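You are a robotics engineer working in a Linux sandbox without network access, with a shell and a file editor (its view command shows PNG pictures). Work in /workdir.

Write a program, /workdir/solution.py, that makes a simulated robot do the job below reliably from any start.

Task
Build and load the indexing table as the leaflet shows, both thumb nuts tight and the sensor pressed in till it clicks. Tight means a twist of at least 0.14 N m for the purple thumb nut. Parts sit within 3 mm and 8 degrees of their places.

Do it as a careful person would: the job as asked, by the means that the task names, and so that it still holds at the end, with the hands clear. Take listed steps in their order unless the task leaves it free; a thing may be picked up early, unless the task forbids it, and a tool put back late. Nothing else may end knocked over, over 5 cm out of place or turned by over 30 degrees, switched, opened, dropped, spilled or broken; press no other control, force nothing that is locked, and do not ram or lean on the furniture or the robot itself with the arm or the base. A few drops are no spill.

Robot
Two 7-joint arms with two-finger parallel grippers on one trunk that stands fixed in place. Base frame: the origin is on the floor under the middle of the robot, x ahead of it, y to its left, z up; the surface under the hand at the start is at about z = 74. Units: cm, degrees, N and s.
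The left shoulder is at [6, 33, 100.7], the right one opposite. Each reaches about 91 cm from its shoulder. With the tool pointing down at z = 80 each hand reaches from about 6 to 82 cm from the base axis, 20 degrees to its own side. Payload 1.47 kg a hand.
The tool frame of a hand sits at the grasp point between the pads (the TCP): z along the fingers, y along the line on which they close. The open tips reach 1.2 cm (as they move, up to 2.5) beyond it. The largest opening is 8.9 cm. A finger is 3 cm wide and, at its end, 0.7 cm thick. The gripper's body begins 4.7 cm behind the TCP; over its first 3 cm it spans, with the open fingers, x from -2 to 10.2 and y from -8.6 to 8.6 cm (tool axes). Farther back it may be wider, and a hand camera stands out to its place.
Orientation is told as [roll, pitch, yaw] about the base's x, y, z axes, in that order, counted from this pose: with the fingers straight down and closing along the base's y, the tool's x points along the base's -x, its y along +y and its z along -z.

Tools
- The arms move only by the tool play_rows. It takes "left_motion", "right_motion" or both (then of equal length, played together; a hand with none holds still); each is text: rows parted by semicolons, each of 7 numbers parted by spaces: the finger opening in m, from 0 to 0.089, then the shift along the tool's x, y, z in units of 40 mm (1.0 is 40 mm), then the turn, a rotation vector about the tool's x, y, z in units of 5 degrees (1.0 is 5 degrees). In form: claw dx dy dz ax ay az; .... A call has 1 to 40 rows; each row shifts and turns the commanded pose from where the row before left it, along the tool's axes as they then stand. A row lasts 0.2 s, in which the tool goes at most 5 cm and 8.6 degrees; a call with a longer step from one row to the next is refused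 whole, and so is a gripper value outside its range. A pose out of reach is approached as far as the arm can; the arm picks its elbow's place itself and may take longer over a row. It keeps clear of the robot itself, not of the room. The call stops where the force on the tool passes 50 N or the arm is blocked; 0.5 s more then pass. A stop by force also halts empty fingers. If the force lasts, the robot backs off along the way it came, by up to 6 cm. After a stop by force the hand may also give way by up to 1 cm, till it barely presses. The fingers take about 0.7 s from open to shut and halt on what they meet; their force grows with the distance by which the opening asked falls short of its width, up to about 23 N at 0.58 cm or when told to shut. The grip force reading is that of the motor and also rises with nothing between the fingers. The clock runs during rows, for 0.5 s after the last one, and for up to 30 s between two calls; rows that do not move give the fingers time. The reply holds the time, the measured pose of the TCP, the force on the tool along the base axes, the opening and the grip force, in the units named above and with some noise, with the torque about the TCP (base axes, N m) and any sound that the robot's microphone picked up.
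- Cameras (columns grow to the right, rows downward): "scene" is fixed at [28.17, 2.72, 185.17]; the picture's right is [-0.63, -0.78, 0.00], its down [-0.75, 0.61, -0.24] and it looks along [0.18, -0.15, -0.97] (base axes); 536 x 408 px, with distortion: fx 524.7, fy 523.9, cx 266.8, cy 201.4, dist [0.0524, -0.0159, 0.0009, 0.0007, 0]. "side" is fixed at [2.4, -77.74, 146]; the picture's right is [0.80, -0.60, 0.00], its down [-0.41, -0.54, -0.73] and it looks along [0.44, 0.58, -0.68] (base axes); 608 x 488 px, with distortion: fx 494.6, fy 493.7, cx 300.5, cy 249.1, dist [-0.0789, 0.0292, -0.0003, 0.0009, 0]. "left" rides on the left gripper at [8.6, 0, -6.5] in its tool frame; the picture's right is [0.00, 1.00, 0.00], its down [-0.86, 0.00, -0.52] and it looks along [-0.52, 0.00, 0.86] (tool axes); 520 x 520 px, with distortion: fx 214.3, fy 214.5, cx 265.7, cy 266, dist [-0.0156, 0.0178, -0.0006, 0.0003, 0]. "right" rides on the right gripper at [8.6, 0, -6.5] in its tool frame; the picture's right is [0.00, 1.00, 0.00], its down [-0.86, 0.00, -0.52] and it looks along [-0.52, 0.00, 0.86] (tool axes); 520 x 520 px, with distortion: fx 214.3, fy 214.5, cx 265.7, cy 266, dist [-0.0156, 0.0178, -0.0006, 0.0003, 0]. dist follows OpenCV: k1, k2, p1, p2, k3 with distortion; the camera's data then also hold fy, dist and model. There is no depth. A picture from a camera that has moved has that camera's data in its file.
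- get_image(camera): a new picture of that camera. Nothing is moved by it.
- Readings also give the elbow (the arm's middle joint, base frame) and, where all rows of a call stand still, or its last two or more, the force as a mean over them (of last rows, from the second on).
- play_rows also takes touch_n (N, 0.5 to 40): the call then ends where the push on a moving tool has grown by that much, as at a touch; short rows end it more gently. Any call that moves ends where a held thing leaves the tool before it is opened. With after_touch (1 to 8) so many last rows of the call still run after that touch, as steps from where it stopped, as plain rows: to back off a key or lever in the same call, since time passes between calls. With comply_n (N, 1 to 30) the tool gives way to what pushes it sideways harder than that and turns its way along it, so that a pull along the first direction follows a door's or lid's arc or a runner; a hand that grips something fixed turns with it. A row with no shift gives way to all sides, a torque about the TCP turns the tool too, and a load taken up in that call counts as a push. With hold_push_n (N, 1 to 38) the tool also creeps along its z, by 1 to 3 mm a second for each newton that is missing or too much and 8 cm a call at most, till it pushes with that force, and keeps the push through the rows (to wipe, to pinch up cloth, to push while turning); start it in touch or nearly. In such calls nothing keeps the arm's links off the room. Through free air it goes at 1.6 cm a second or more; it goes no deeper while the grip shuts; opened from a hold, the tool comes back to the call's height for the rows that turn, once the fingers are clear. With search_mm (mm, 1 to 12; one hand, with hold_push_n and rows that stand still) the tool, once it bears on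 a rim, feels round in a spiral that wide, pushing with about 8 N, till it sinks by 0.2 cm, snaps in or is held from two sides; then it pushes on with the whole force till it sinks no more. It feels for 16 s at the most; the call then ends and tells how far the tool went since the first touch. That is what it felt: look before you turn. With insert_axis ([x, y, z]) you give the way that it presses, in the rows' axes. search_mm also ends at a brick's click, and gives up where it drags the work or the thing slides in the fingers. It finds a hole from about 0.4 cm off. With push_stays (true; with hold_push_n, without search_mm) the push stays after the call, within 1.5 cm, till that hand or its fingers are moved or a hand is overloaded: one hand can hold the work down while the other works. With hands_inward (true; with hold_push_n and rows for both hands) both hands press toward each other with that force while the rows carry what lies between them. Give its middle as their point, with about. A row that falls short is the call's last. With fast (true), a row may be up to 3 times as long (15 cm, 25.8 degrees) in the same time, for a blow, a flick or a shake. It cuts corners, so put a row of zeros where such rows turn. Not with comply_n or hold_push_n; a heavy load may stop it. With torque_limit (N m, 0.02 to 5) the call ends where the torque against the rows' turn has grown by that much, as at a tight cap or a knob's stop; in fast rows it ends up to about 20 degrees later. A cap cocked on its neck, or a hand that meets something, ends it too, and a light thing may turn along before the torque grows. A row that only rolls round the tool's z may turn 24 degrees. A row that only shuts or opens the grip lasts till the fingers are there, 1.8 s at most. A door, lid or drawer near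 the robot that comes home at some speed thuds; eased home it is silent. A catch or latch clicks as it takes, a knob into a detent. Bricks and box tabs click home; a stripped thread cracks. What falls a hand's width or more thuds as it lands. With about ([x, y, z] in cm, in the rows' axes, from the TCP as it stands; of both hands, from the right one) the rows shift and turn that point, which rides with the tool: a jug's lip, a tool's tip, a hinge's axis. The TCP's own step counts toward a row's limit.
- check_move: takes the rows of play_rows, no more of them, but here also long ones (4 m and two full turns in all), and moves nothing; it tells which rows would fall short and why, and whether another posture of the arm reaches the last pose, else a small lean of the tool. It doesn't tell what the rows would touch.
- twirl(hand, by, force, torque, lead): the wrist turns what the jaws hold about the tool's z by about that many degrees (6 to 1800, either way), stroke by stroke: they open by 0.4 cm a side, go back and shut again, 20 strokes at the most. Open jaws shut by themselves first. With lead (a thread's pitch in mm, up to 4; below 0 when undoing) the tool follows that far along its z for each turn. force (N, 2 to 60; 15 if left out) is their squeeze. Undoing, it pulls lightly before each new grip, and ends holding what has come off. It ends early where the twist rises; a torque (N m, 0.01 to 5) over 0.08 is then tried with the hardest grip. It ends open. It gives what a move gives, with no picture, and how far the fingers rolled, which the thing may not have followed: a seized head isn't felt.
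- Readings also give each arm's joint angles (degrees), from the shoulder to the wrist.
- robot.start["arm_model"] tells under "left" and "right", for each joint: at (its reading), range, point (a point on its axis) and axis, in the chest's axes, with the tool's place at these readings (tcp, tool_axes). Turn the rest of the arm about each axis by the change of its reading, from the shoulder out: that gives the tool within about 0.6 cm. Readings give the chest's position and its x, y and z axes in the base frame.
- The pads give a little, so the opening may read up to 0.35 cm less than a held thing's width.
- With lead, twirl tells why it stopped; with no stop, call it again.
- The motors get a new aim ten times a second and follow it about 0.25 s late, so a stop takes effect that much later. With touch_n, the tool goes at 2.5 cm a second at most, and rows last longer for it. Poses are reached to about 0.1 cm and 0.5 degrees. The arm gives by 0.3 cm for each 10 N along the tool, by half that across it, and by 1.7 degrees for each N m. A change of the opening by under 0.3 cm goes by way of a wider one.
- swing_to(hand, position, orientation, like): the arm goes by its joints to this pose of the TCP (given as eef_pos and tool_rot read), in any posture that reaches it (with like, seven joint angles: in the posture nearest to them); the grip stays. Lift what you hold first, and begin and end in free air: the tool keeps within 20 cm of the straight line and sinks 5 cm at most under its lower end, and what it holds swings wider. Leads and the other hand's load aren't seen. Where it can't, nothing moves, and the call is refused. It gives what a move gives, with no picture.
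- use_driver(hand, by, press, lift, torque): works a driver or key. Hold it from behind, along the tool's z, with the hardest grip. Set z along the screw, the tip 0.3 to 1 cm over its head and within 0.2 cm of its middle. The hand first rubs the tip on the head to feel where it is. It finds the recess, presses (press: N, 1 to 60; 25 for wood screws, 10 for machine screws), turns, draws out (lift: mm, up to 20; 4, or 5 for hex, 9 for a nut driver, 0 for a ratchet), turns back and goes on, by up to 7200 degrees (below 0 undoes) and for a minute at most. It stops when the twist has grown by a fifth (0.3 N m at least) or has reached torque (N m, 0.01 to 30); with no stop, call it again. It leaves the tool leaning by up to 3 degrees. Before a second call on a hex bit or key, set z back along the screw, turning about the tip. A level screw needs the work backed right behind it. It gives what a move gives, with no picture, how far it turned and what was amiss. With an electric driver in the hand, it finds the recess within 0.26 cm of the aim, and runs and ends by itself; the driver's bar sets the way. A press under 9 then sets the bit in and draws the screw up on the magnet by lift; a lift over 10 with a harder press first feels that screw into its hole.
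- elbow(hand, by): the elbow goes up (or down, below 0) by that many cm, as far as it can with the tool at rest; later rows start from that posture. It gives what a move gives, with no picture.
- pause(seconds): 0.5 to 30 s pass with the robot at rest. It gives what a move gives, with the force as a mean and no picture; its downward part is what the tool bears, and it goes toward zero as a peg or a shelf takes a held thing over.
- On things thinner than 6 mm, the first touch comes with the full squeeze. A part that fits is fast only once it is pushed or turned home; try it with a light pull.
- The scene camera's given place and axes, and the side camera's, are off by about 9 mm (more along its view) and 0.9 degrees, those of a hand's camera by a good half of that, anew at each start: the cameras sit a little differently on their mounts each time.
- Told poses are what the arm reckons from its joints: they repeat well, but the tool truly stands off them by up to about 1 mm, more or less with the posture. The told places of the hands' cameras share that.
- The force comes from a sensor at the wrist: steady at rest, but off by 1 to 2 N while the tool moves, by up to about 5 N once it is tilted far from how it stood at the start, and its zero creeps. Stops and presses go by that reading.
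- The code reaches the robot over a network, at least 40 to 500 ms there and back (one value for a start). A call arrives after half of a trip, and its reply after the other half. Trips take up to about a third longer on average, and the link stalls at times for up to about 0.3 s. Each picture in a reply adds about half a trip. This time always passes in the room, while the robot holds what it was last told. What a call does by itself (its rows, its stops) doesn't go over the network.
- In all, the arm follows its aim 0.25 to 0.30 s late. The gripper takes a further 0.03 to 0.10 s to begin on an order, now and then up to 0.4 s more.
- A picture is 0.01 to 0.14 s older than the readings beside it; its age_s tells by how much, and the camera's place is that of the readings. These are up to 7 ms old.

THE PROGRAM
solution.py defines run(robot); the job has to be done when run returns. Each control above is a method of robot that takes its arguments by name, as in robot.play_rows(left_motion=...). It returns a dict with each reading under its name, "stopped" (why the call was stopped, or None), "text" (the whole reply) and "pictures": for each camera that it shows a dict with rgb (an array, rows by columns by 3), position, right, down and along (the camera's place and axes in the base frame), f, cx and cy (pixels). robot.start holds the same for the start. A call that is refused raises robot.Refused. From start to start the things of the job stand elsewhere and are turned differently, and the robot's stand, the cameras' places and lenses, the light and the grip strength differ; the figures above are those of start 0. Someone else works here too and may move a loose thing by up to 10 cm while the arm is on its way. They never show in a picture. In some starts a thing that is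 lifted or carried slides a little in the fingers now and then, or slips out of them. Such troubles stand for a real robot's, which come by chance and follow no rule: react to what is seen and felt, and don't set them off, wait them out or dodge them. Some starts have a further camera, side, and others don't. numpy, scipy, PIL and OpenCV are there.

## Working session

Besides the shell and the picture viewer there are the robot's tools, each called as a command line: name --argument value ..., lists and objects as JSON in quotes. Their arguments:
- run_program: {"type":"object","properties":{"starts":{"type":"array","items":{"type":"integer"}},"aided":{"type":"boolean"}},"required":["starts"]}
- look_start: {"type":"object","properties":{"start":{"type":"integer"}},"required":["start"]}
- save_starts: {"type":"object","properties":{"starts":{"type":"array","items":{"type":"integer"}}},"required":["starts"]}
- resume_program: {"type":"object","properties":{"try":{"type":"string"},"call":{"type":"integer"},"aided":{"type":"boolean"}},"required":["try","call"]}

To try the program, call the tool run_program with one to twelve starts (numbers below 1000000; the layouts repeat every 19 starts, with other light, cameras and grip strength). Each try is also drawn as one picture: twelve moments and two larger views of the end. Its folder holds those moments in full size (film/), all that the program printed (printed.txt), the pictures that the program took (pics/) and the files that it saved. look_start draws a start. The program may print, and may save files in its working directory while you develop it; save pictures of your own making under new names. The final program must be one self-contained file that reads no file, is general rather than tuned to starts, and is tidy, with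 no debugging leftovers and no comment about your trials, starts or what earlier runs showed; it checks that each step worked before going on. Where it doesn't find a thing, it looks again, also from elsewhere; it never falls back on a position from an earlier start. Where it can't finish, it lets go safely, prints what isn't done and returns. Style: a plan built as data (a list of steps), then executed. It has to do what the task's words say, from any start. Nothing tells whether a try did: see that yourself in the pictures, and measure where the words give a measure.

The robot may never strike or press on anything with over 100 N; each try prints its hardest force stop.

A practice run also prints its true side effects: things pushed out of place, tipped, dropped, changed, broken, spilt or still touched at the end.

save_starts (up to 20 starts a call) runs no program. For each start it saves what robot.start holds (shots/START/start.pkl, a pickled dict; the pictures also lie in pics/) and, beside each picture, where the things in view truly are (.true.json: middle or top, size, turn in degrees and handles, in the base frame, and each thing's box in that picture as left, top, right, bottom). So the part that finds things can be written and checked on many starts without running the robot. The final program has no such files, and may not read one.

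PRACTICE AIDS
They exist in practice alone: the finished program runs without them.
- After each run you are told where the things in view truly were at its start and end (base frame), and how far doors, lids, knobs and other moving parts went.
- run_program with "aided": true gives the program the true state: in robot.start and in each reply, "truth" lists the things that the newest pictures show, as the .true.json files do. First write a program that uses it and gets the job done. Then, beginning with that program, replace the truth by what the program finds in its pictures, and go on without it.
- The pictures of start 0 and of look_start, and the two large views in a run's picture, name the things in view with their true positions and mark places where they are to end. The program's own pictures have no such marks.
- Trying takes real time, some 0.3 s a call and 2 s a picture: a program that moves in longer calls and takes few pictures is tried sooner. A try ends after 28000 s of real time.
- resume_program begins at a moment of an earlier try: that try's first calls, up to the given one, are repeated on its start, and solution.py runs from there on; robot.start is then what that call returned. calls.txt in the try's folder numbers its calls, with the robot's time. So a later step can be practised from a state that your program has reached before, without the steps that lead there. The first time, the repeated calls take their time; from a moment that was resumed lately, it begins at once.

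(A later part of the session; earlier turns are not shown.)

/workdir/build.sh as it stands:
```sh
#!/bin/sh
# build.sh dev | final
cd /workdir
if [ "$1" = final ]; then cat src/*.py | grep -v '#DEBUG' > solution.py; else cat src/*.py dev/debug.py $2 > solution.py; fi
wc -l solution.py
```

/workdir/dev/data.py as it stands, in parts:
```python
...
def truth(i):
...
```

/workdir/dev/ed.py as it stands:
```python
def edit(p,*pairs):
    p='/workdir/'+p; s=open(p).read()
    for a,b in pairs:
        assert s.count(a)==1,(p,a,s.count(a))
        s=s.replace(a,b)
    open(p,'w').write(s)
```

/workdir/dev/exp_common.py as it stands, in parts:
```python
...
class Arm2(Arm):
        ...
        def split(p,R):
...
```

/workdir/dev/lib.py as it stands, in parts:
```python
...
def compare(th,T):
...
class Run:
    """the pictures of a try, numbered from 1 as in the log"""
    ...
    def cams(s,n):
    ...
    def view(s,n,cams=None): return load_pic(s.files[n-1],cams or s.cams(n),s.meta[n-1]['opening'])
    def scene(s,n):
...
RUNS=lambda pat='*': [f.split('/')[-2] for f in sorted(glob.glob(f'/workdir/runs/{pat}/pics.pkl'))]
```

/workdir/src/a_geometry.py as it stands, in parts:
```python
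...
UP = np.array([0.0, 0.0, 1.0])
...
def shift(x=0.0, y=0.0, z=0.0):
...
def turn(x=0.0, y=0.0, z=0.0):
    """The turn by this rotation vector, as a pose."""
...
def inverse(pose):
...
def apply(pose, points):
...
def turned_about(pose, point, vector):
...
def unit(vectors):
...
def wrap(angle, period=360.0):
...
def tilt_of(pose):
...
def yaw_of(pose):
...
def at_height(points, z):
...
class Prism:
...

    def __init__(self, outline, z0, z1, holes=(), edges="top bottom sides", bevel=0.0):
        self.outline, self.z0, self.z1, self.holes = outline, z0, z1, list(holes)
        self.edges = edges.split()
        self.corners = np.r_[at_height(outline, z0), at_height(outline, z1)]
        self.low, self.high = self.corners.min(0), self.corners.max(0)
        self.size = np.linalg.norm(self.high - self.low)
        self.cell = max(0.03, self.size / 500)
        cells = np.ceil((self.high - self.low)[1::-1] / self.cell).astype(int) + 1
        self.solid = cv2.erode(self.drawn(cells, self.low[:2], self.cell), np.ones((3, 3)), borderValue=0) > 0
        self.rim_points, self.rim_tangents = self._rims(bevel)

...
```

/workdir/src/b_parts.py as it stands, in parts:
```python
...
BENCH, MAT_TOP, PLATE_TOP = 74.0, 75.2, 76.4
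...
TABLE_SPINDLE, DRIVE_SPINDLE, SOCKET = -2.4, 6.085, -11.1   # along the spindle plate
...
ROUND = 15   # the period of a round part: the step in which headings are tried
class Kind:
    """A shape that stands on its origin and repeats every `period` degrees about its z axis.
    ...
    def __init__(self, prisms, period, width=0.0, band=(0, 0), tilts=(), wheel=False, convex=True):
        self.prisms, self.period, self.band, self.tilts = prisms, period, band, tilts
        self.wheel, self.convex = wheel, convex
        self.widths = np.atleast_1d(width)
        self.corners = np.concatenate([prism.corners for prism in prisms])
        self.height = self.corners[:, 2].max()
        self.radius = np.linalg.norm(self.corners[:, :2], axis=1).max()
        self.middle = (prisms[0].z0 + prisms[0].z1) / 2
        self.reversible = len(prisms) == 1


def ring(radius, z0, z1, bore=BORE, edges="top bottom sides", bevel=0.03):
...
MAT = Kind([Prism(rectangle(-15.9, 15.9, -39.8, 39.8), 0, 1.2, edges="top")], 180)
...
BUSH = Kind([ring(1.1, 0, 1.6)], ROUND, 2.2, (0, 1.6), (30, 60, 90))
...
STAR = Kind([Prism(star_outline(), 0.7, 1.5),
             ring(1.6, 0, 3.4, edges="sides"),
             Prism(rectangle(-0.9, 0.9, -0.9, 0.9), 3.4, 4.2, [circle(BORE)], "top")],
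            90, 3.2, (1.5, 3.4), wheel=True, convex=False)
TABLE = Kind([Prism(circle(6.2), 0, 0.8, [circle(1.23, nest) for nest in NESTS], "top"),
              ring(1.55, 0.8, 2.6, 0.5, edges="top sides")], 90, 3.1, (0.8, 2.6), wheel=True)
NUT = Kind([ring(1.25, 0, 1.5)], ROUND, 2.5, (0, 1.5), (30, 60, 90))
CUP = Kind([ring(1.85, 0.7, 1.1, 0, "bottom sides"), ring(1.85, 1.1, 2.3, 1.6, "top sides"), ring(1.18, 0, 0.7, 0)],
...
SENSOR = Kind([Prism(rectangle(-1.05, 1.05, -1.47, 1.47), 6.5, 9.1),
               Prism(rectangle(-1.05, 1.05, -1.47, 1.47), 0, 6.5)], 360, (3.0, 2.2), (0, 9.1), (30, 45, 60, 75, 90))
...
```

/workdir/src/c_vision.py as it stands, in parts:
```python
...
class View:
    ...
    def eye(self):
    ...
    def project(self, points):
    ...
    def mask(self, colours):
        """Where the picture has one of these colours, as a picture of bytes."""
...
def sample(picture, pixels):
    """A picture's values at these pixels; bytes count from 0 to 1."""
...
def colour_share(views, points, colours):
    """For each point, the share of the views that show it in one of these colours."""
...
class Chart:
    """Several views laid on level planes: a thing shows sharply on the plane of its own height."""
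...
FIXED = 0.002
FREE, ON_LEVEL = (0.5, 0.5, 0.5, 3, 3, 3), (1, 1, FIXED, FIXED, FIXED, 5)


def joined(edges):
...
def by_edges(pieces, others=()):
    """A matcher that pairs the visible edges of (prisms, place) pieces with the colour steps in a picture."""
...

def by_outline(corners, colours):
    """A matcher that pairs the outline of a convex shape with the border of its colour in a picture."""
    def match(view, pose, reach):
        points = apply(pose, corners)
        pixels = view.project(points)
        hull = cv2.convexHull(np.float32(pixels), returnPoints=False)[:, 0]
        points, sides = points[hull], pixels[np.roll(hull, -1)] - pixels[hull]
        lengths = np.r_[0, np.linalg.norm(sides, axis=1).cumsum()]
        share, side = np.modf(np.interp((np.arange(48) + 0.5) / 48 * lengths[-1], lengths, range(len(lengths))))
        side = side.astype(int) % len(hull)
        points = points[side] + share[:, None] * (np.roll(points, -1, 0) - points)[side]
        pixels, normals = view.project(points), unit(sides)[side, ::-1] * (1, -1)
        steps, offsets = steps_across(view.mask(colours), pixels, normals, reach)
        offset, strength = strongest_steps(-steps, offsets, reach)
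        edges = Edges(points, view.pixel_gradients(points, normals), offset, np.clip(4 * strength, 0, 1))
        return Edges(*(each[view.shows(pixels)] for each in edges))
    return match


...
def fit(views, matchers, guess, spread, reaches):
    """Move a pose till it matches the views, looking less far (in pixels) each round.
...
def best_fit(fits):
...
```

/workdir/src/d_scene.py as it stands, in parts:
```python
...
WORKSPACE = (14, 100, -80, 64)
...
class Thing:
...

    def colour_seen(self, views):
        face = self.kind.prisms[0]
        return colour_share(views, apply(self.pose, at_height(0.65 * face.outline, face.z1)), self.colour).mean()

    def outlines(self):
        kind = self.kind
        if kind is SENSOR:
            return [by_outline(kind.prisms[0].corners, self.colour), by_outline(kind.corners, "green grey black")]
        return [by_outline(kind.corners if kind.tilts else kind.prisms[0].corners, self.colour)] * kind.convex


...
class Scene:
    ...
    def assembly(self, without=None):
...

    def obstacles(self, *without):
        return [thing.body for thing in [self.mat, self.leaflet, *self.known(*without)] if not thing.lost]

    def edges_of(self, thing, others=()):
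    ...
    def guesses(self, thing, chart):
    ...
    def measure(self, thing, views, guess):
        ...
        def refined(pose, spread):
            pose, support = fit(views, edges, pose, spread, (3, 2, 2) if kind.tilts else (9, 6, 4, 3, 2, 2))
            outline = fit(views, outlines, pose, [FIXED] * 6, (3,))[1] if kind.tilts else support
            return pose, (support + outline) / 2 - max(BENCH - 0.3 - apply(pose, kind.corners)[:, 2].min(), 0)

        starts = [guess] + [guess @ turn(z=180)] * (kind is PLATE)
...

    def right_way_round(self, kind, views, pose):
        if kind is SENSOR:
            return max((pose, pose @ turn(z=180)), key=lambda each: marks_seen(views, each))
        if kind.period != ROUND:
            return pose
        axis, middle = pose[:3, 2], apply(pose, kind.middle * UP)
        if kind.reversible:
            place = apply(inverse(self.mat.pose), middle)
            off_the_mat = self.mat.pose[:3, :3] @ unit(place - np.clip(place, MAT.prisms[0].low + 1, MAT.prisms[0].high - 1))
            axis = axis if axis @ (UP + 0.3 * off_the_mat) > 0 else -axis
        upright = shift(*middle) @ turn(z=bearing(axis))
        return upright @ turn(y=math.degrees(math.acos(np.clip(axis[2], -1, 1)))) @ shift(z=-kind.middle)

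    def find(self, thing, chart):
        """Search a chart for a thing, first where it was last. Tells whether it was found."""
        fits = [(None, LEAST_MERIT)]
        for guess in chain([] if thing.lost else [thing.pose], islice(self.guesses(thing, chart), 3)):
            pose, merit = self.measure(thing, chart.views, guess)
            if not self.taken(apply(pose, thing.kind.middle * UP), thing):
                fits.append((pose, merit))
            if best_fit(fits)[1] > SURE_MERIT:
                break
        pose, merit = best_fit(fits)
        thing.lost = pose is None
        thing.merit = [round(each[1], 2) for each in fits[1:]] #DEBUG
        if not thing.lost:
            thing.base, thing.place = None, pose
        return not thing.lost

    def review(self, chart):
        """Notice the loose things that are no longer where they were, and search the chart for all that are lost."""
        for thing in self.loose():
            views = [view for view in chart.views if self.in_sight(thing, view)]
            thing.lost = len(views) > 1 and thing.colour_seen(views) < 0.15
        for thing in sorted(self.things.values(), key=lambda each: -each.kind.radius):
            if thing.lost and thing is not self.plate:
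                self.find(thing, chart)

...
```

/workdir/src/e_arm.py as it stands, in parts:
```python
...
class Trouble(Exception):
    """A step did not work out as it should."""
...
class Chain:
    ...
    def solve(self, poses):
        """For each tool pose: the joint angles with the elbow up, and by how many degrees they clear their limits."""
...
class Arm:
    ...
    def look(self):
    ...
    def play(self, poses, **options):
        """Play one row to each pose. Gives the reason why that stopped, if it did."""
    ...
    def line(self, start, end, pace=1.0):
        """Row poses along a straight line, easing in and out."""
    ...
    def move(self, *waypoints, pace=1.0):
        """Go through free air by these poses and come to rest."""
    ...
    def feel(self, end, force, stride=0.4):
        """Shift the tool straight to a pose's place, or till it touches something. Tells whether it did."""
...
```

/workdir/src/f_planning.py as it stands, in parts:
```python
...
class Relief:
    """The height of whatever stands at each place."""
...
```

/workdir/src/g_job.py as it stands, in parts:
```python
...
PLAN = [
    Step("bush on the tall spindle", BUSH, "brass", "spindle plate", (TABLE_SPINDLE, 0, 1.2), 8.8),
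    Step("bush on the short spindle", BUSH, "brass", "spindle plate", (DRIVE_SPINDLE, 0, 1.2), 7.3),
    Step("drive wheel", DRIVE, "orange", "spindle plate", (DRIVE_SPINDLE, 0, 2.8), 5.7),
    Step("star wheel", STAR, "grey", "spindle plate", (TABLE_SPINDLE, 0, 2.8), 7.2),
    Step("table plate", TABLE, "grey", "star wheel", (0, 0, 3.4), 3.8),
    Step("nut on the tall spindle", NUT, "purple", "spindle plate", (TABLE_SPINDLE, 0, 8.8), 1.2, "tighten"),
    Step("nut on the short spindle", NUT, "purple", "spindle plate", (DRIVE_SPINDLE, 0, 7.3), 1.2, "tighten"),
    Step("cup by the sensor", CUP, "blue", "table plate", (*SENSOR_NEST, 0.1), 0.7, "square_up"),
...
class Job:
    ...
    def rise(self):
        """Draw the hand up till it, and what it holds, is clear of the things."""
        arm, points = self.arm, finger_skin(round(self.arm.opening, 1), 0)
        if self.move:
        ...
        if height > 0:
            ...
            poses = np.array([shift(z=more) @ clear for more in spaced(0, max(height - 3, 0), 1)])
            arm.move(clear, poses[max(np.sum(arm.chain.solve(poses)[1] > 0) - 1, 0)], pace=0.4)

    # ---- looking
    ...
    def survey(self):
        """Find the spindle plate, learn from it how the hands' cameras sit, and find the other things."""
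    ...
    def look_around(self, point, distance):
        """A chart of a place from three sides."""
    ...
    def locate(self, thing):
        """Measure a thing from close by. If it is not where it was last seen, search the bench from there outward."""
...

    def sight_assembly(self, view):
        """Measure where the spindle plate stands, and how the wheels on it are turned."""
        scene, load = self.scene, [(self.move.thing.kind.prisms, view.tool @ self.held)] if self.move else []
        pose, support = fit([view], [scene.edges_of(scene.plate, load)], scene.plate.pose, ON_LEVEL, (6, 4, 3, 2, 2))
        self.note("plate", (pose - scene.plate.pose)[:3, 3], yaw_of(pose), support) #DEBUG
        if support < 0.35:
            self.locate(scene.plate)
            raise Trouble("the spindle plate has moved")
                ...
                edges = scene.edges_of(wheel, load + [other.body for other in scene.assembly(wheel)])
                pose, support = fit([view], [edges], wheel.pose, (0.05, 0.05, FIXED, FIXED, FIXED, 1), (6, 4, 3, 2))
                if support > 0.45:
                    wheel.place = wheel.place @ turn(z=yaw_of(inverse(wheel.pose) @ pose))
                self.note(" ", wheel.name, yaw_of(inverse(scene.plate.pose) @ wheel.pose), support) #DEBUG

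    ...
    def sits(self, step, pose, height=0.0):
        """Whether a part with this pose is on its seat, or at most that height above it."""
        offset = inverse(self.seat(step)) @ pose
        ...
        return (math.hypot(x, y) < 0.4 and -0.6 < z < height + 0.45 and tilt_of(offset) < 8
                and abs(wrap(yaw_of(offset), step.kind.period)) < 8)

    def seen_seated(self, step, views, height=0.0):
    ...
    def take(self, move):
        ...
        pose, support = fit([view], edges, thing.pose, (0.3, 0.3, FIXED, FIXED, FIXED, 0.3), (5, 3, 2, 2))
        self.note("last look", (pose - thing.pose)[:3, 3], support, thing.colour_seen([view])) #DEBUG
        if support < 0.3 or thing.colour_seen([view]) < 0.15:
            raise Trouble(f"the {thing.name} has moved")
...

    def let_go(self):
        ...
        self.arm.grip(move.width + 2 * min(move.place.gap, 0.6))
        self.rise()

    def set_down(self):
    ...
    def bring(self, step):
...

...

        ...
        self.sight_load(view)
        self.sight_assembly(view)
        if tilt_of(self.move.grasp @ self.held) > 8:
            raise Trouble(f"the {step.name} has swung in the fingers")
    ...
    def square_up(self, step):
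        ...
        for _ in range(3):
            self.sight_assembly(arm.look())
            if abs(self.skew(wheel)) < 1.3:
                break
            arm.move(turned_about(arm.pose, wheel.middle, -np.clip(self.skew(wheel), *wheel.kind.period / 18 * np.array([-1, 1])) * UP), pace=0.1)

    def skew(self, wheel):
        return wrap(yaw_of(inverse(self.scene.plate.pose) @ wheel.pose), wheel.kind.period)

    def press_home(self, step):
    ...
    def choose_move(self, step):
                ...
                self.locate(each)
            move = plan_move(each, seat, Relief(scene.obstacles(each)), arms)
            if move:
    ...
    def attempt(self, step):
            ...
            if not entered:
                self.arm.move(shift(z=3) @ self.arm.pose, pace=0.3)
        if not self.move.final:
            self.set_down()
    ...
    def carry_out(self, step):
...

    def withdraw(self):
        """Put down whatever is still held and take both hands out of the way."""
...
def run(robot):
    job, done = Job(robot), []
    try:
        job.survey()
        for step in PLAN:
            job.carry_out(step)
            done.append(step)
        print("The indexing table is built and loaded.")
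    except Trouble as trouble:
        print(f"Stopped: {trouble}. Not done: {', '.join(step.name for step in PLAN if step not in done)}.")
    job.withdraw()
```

View /tmp/a.png

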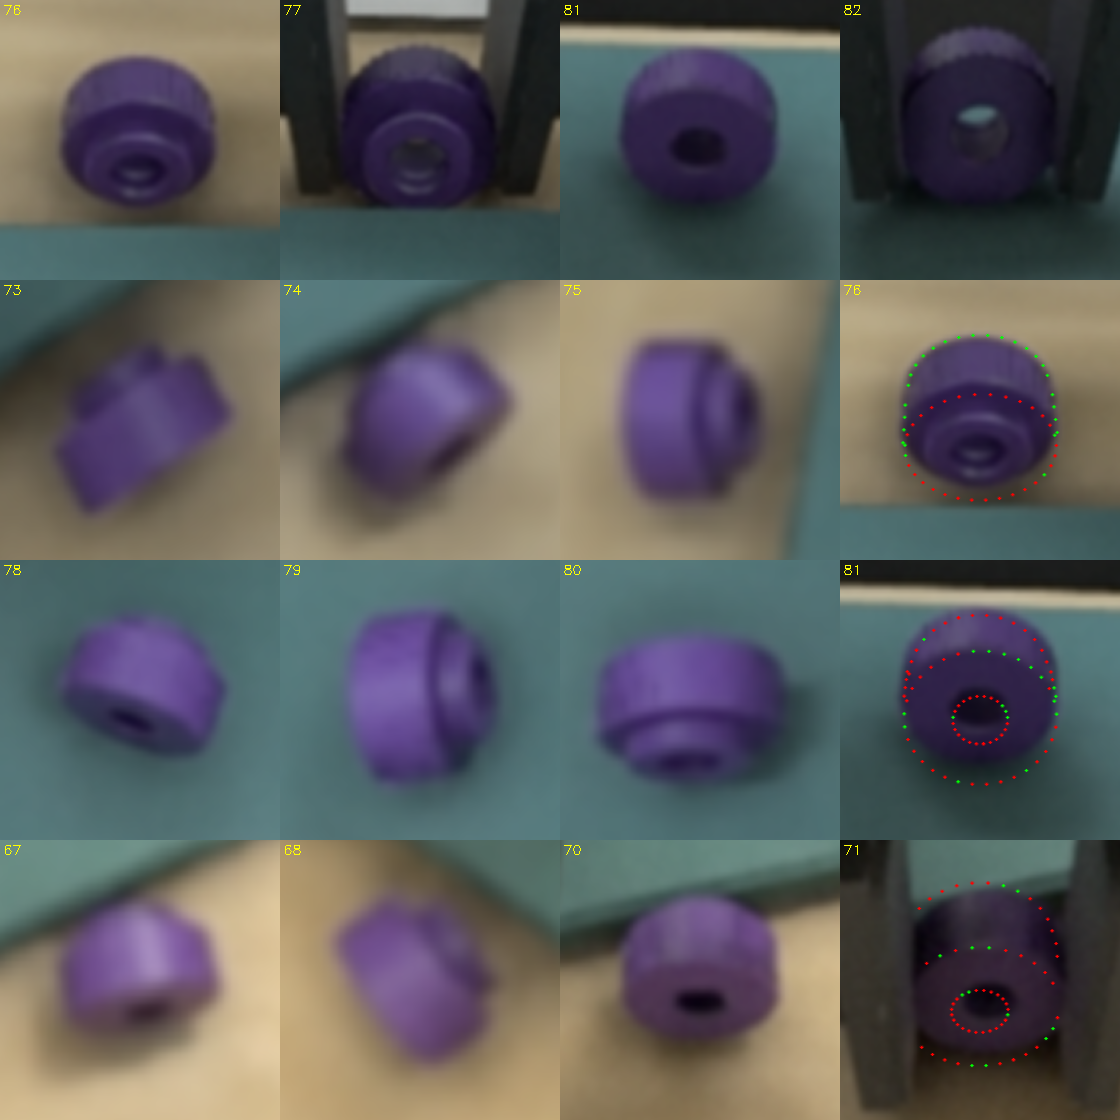

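```bash
cd /workdir/dev; python - <<'E'
from lib import *
S=[]
for run,ns in (('017_start31',(73,74,75,76,77)),('017_start31',(78,79,80,81)),('017_start25',(67,68,69,70))):
    r=Run(run); t=r.scene(ns[-1]).things['nut on the short spindle']; S.append(([r.view(n) for n in ns],t.pose))
for z0 in (.3,.4,.5):
  for rc in (.7,.8):
    K=Kind([ring(1.25,z0,1.5),ring(rc,0,z0,edges="bottom sides")],ROUND); out=[]
    for V,p in S:
        p,o=fit(V,[by_outline(K.corners,'purple')],p,FREE,(7,4,3)); p,s=fit(V,[by_edges([(K.prisms,np.eye(4))])],p,FREE,(4,3,2,2)); out+= [o,s,tilt_of(p)]
    print(z0,rc,np.array(out))
rng=np.random.default_rng(0); A=[]
for name in ('017_start31','017_start25','017_start22'):
    r=Run(name)
    for i,m in enumerate(r.meta):
        if m['tag']=='bring':
            v=r.view(i+1); sc=r.scene(i+1); load=[(sc.things[m['load']].kind.prisms,v.tool@m['held'])]; row=[]
            for k in range(3):
                g=shift(*(unit(rng.normal(size=2))*rng.uniform(3,10)*(k>0)))@sc.plate.pose
                p,s=fit([v],[sc.edges_of(sc.plate,load)],g,ON_LEVEL,(6,4,3,2,2)); row+=[s,np.linalg.norm((p-g)[:3,3])]
            A.append(row)
A=np.array(A); print(np.percentile(A,[0,5,25,50,75,95,100],axis=0))
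E
```

```text
0.3 0.7 [ 0.61  0.65 91.12  0.69  0.7  89.1   0.64  0.7  90.57]
0.3 0.8 [ 0.61  0.65 89.51  0.68  0.7  88.91  0.64  0.69 90.25]
0.4 0.7 [ 0.67  0.65 92.08  0.74  0.72 88.97  0.69  0.71 89.39]
0.4 0.8 [ 0.66  0.68 89.85  0.73  0.71 88.5   0.67  0.71 88.72]
0.5 0.7 [ 0.72  0.6  90.51  0.79  0.64 88.5   0.72  0.66 88.38]
0.5 0.8 [ 0.71  0.65 89.19  0.77  0.65 87.91  0.69  0.67 87.59]
[[0.39 0.   0.06 0.03 0.04 0.02]
 [0.47 0.01 0.07 0.04 0.06 0.04]
 [0.56 0.03 0.08 0.11 0.09 0.1 ]
 [0.62 0.05 0.1  0.17 0.1  0.16]
 [0.69 0.07 0.12 0.28 0.13 0.23]
 [0.78 0.14 0.18 0.47 0.16 0.46]
 [0.82 0.18 0.35 0.75 0.17 0.65]]
```

```bash
cd /workdir/dev; python - <<'E'
from ed import edit
edit('src/b_parts.py',
('NUT = Kind([ring(1.25, 0, 1.5)], ROUND, 2.5, (0, 1.5), (30, 60, 90))','NUT = Kind([ring(1.25, 0.42, 1.5), ring(0.8, 0, 0.42, edges="bottom sides")], ROUND, 2.5, (0.42, 1.5), (45, 90, 135, 180))'))
edit('src/c_vision.py',
('''def by_outline(corners, colours):''','''def silhouette(view, points):
    """Points spread evenly around a convex shape as a picture shows it, with their pixels and outward normals."""
    pixels = view.project(points)
    hull = cv2.convexHull(np.float32(pixels), returnPoints=False)[:, 0]
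    points, sides = points[hull], pixels[np.roll(hull, -1)] - pixels[hull]
    lengths = np.r_[0, np.linalg.norm(sides, axis=1).cumsum()]
    share, side = np.modf(np.interp((np.arange(48) + 0.5) / 48 * lengths[-1], lengths, range(len(lengths))))
    side = side.astype(int) % len(hull)
    points = points[side] + share[:, None] * (np.roll(points, -1, 0) - points)[side]
    return points, view.project(points), unit(sides)[side, ::-1] * (1, -1)


def by_outline(corners, colours):'''),
('''        points = apply(pose, corners)
        pixels = view.project(points)
        hull = cv2.convexHull(np.float32(pixels), returnPoints=False)[:, 0]
        points, sides = points[hull], pixels[np.roll(hull, -1)] - pixels[hull]
        lengths = np.r_[0, np.linalg.norm(sides, axis=1).cumsum()]
        share, side = np.modf(np.interp((np.arange(48) + 0.5) / 48 * lengths[-1], lengths, range(len(lengths))))
        side = side.astype(int) % len(hull)
        points = points[side] + share[:, None] * (np.roll(points, -1, 0) - points)[side]
        pixels, normals = view.project(points), unit(sides)[side, ::-1] * (1, -1)
''','''        points, pixels, normals = silhouette(view, apply(pose, corners))
'''))
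edit('src/d_scene.py',
('''    def colour_seen(self, views):
        face = self.kind.prisms[0]
        return colour_share(views, apply(self.pose, at_height(0.65 * face.outline, face.z1)), self.colour).mean()
''','''    def colour_seen(self, views, pose, scale=0.65):
        """The share of its colour in the pictures along its silhouette, drawn at this scale."""
        loops = [silhouette(view, apply(pose, self.kind.main_corners))[1] for view in views]
        return np.mean([sample(view.mask(self.colour), scale * loop + (1 - scale) * loop.mean(0))
                        for view, loop in zip(views, loops)])
'''),
('''        kind = self.kind
        if kind is SENSOR:
            return [by_outline(kind.prisms[0].corners, self.colour), by_outline(kind.corners, "green grey black")]
        return [by_outline(kind.corners if kind.tilts else kind.prisms[0].corners, self.colour)] * kind.convex
''','''        with_stem = [by_outline(SENSOR.corners, "green grey black")] * (self.kind is SENSOR)
        return [by_outline(self.kind.main_corners, self.colour)] * self.kind.convex + with_stem
'''),
('''            return pose, (support + outline) / 2 - max(BENCH - 0.3 - apply(pose, kind.corners)[:, 2].min(), 0)
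''','''            return pose, (support + outline) / 2 - self.doubt(thing, views, pose, bool(near))
'''),
('''    def right_way_round(self''','''    def doubt(self, thing, views, pose, propped):
        """What speaks against a pose: sunk, floating or far from the mat, its colour lacking or spilling over."""
        foot, place = apply(pose, thing.kind.corners)[:, 2].min(), (inverse(self.mat.pose) @ pose)[:2, 3]
        excess = [BENCH - 0.3 - foot, foot - MAT_TOP - (11 if propped else 0.7),
                  (np.abs(place) - MAT.prisms[0].high[:2]).max() - 12]
        if thing.kind.tilts:
            excess += [0.7 - thing.colour_seen(views, pose), thing.colour_seen(views, pose, 1.35) - 0.08]
        return sum(weight * max(each, 0) for weight, each in zip((1, 0.2, 0.01, 0.5, 0.9), excess))

    def right_way_round(self'''),
('''        if kind.reversible:
            place = apply(inverse(self.mat.pose), middle)
''','''        if kind.reversible:   # a thing that has toppled off the mat has its top away from it
            place = apply(inverse(self.mat.pose), middle)
'''),
("islice(self.guesses(thing, chart), 3)","islice(self.guesses(thing, chart), 6)"),
("thing.colour_seen(views) < 0.15","thing.colour_seen(views, thing.pose) < 0.15"),
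("        thing.merit = [round(each[1], 2) for","        thing.merit = [round(float(each[1]), 2) for"),
('''    def obstacles(self, *without):''','''    def riders(self, thing):
        """The parts of the assembly right above a thing."""
        offsets = {other: other.middle - thing.middle for other in self.assembly(thing)}
        return [other for other, (x, y, z) in offsets.items() if math.hypot(x, y) < 1 and z > 0]

    def obstacles(self, *without):'''))
edit('src/b_parts.py',
('''        self.height = self.corners''','''        self.main_corners = self.corners if period == ROUND else prisms[0].corners   # of what is in its own colour
        self.height = self.corners'''))
edit('src/g_job.py',
('''            arm.move(clear, poses[max(np.sum(arm.chain.solve(poses)[1] > 0) - 1, 0)], pace=0.4)
''','''            top = poses[max(np.sum(arm.chain.solve(poses)[1] > 0) - 1, 0)]
            if not self.move:
                arm.move(clear, top, pace=0.4)
            elif arm.feel(top, 9, 0.5):
                self.let_go()
                raise Trouble("a part is stuck")
'''),
("support, thing.colour_seen([view])) #DEBUG","support, thing.colour_seen([view], pose)) #DEBUG"),
("if support < 0.3 or thing.colour_seen([view]) < 0.15:","if support < 0.38 or thing.colour_seen([view], pose) < 0.15 and support < 0.55:"),
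('''    def sight_assembly(self, view):
        """Measure where the spindle plate stands, and how the wheels on it are turned."""
        scene, load = self.scene, [(self.move.thing.kind.prisms, view.tool @ self.held)] if self.move else []
        pose, support = fit([view], [scene''','''    def sight_assembly(self, views, turns=(0,)):
        """Measure where the spindle plate stands, and how the wheels on it are turned, trying these turns for them."""
        scene, load = self.scene, [(self.move.thing.kind.prisms, views[0].tool @ self.held)] if self.move else []
        pose, support = fit(views, [scene'''),
("        if support < 0.35:\n            self.locate(scene.plate)","        if support < 0.26:\n            self.rise()\n            self.locate(scene.plate)"),
('''                pose, support = fit([view], [edges], wheel.pose, (0.05, 0.05, FIXED, FIXED, FIXED, 1), (6, 4, 3, 2))
                if support > 0.45:
''','''                fits = [fit(views, [edges], wheel.pose @ turn(z=angle), ON_SPINDLE, (6, 4, 3, 2))
                        for angle in turns if abs(angle) <= wheel.kind.period / 2]
                pose, support = best_fit([fits[0], *((pose, support - 0.02) for pose, support in fits)])
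                if support > 0.45:
'''),
("        self.sight_assembly(view)\n","        self.sight_assembly([view])\n"),
('''        """Whether a part with this pose is on its seat, or at most that height above it."""''','''        """Whether a part with this pose is on its seat; with a height, whether it is on its way in from there."""'''),
("and abs(wrap(yaw_of(offset), step.kind.period)) < 8)","and (height > 0 or step.kind.period == ROUND or abs(wrap(yaw_of(offset), step.kind.period)) < 5))"),
('''            self.sight_assembly(arm.look())
            if abs(self.skew(wheel)) < 1.3:
                break
            arm.move(turned_about(arm.pose, wheel.middle, -np.clip(self.skew(wheel), *wheel.kind.period / 18 * np.array([-1, 1])) * UP), pace=0.1)

    def skew(self, wheel):
        return wrap(yaw_of(inverse(self.scene.plate.pose) @ wheel.pose), wheel.kind.period)
''','''            self.move.thing.place = arm.pose @ self.held
            self.sight_assembly([arm.look()])
            skew = wrap(yaw_of(inverse(self.scene.plate.pose) @ wheel.pose), wheel.kind.period)
            if abs(skew) < 1.0:
                break
            arm.play(arm.line(arm.pose, turned_about(arm.pose, wheel.middle, -skew * UP), 0.1), touch_n=6)
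'''),
("(DRIVE_SPINDLE, 0, 2.8), 5.7)",'(DRIVE_SPINDLE, 0, 2.8), 5.7, "square_up")'),
("Relief(scene.obstacles(each)), arms)","Relief(scene.obstacles(each, *scene.riders(each))), arms)"),
('''                self.arm.move(shift(z=3) @ self.arm.pose, pace=0.3)
''','''                self.rise()
'''),
('''    def withdraw(self):''','''    def inspect(self):
        """The steps whose parts, of those that still show, are not as they should be."""
        things = self.scene.things
        views = self.look_around(things["table plate"].middle, 24).views
        self.sight_assembly(views, sorted(range(-180, 180, 9), key=abs))
        faulty = [step for step in PLAN if step.kind not in (BUSH, STAR, TABLE)
                  and not (self.sits(step, things[step.name].pose) and self.seen_seated(step, views))]
        for thing in (things[step.name] for step in faulty):
            thing.base, thing.place = None, thing.pose
        return faulty

    def withdraw(self):'''),
('''    job, done = Job(robot), []
    try:
        job.survey()
        for step in PLAN:
            job.carry_out(step)
            done.append(step)
        print("The indexing table is built and loaded.")
    except Trouble as trouble:
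        print(f"Stopped: {trouble}. Not done: {', '.join(step.name for step in PLAN if step not in done)}.")
''','''    job, to_do = Job(robot), list(PLAN)
    try:
        job.survey()
        for _ in range(3):
            while to_do:
                job.carry_out(to_do[0])
                to_do.pop(0)
            to_do = job.inspect()
            if not to_do:
                break
        else:
            raise Trouble("some parts do not look right")
        print("The indexing table is built and loaded.")
    except Trouble as trouble:
        print(f"Stopped: {trouble}. Not done: {', '.join(step.name for step in to_do) or 'the last inspection'}.")
'''))
edit('src/c_vision.py',("FREE, ON_LEVEL = (0.5, 0.5, 0.5, 3, 3, 3), (1, 1, FIXED, FIXED, FIXED, 5)\n","FREE, ON_LEVEL = (0.5, 0.5, 0.5, 3, 3, 3), (1, 1, FIXED, FIXED, FIXED, 5)\nON_SPINDLE = (0.05, 0.05, FIXED, FIXED, FIXED, 1)\n"))
E
cat > b3.py <<'E'
from lib import *
import data
for name in RUNS(sys.argv[2])[int(sys.argv[1])::2]:
    r=Run(name); T=data.truth(int(name.split('start')[1])%19); cams=r.cams(16); sc=r.scene(15); t0=time.time()
    for t in sc.things.values(): t.lost=t is not sc.plate
    sc.review(Chart([r.view(n,cams) for n in range(1,15)],WORKSPACE))
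    print(name,round(time.time()-t0),[(t.name,t.merit,None if t.lost else (compare(t,T)[0],round(compare(t,T)[1]),compare(t,T)[2])) for t in sc.things.values() if t is not sc.plate and (t.lost or np.linalg.norm(compare(t,T)[0])>.3 or abs(compare(t,T)[1]-compare(t,T)[2])>6 or max(t.merit)<.55)])
E
python b3.py 0 '*' & python b3.py 1 '*'; wait
```

```text
015_start19 20 []
015_start26 20 []
017_start22 22 [('black slug', [0.52, 0.24, 0.46, 0.38, -1.09], (array([0.  , 0.03, 0.  ]), 0, 0))]
017_start29 17 []
017_start31 17 []
015_start24 18 []
017_start20 19 []
017_start25 29 [('cup by the label', [0.57, 0.62, 0.64], (array([ 0.14, -0.04,  0.99]), 164, 0)), ('black slug', [0.23, 0.38, 0.02, -1.02, -2.1], None)]
017_start30 20 []
017_start38 17 [('sensor', [0.67], (array([-0.27,  0.13, -0.05]), 0, 0))]
```

```bash
cd /workdir/dev; python - <<'E'
from ed import edit
edit('src/d_scene.py',
('''        return np.mean([sample(view.mask(self.colour), scale * loop + (1 - scale) * loop.mean(0))
                        for view, loop in zip(views, loops)])''','''        return np.median([sample(view.mask(self.colour), scale * loop + (1 - scale) * loop.mean(0)).mean()
                          for view, loop in zip(views, loops)])'''))
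E
python b3.py 0 '017_start2[25]' & python b3.py 1 '017_start2[25]'; wait; cd ..; ./build.sh dev; python -m pyflakes solution.py 2>&1 | head
```

```text
017_start22 21 [('black slug', [0.52, 0.22, 0.46, 0.41, -1.12], (array([0.  , 0.03, 0.  ]), 0, 0))]
017_start25 25 [('cup by the label', [0.58, 0.62, 0.64], (array([ 0.14, -0.04,  0.99]), 164, 0)), ('black slug', [0.23, 0.38, -0.02, -1.09, -2.08], None)]
1743 solution.py
python3.13: No module named pyflakes
```

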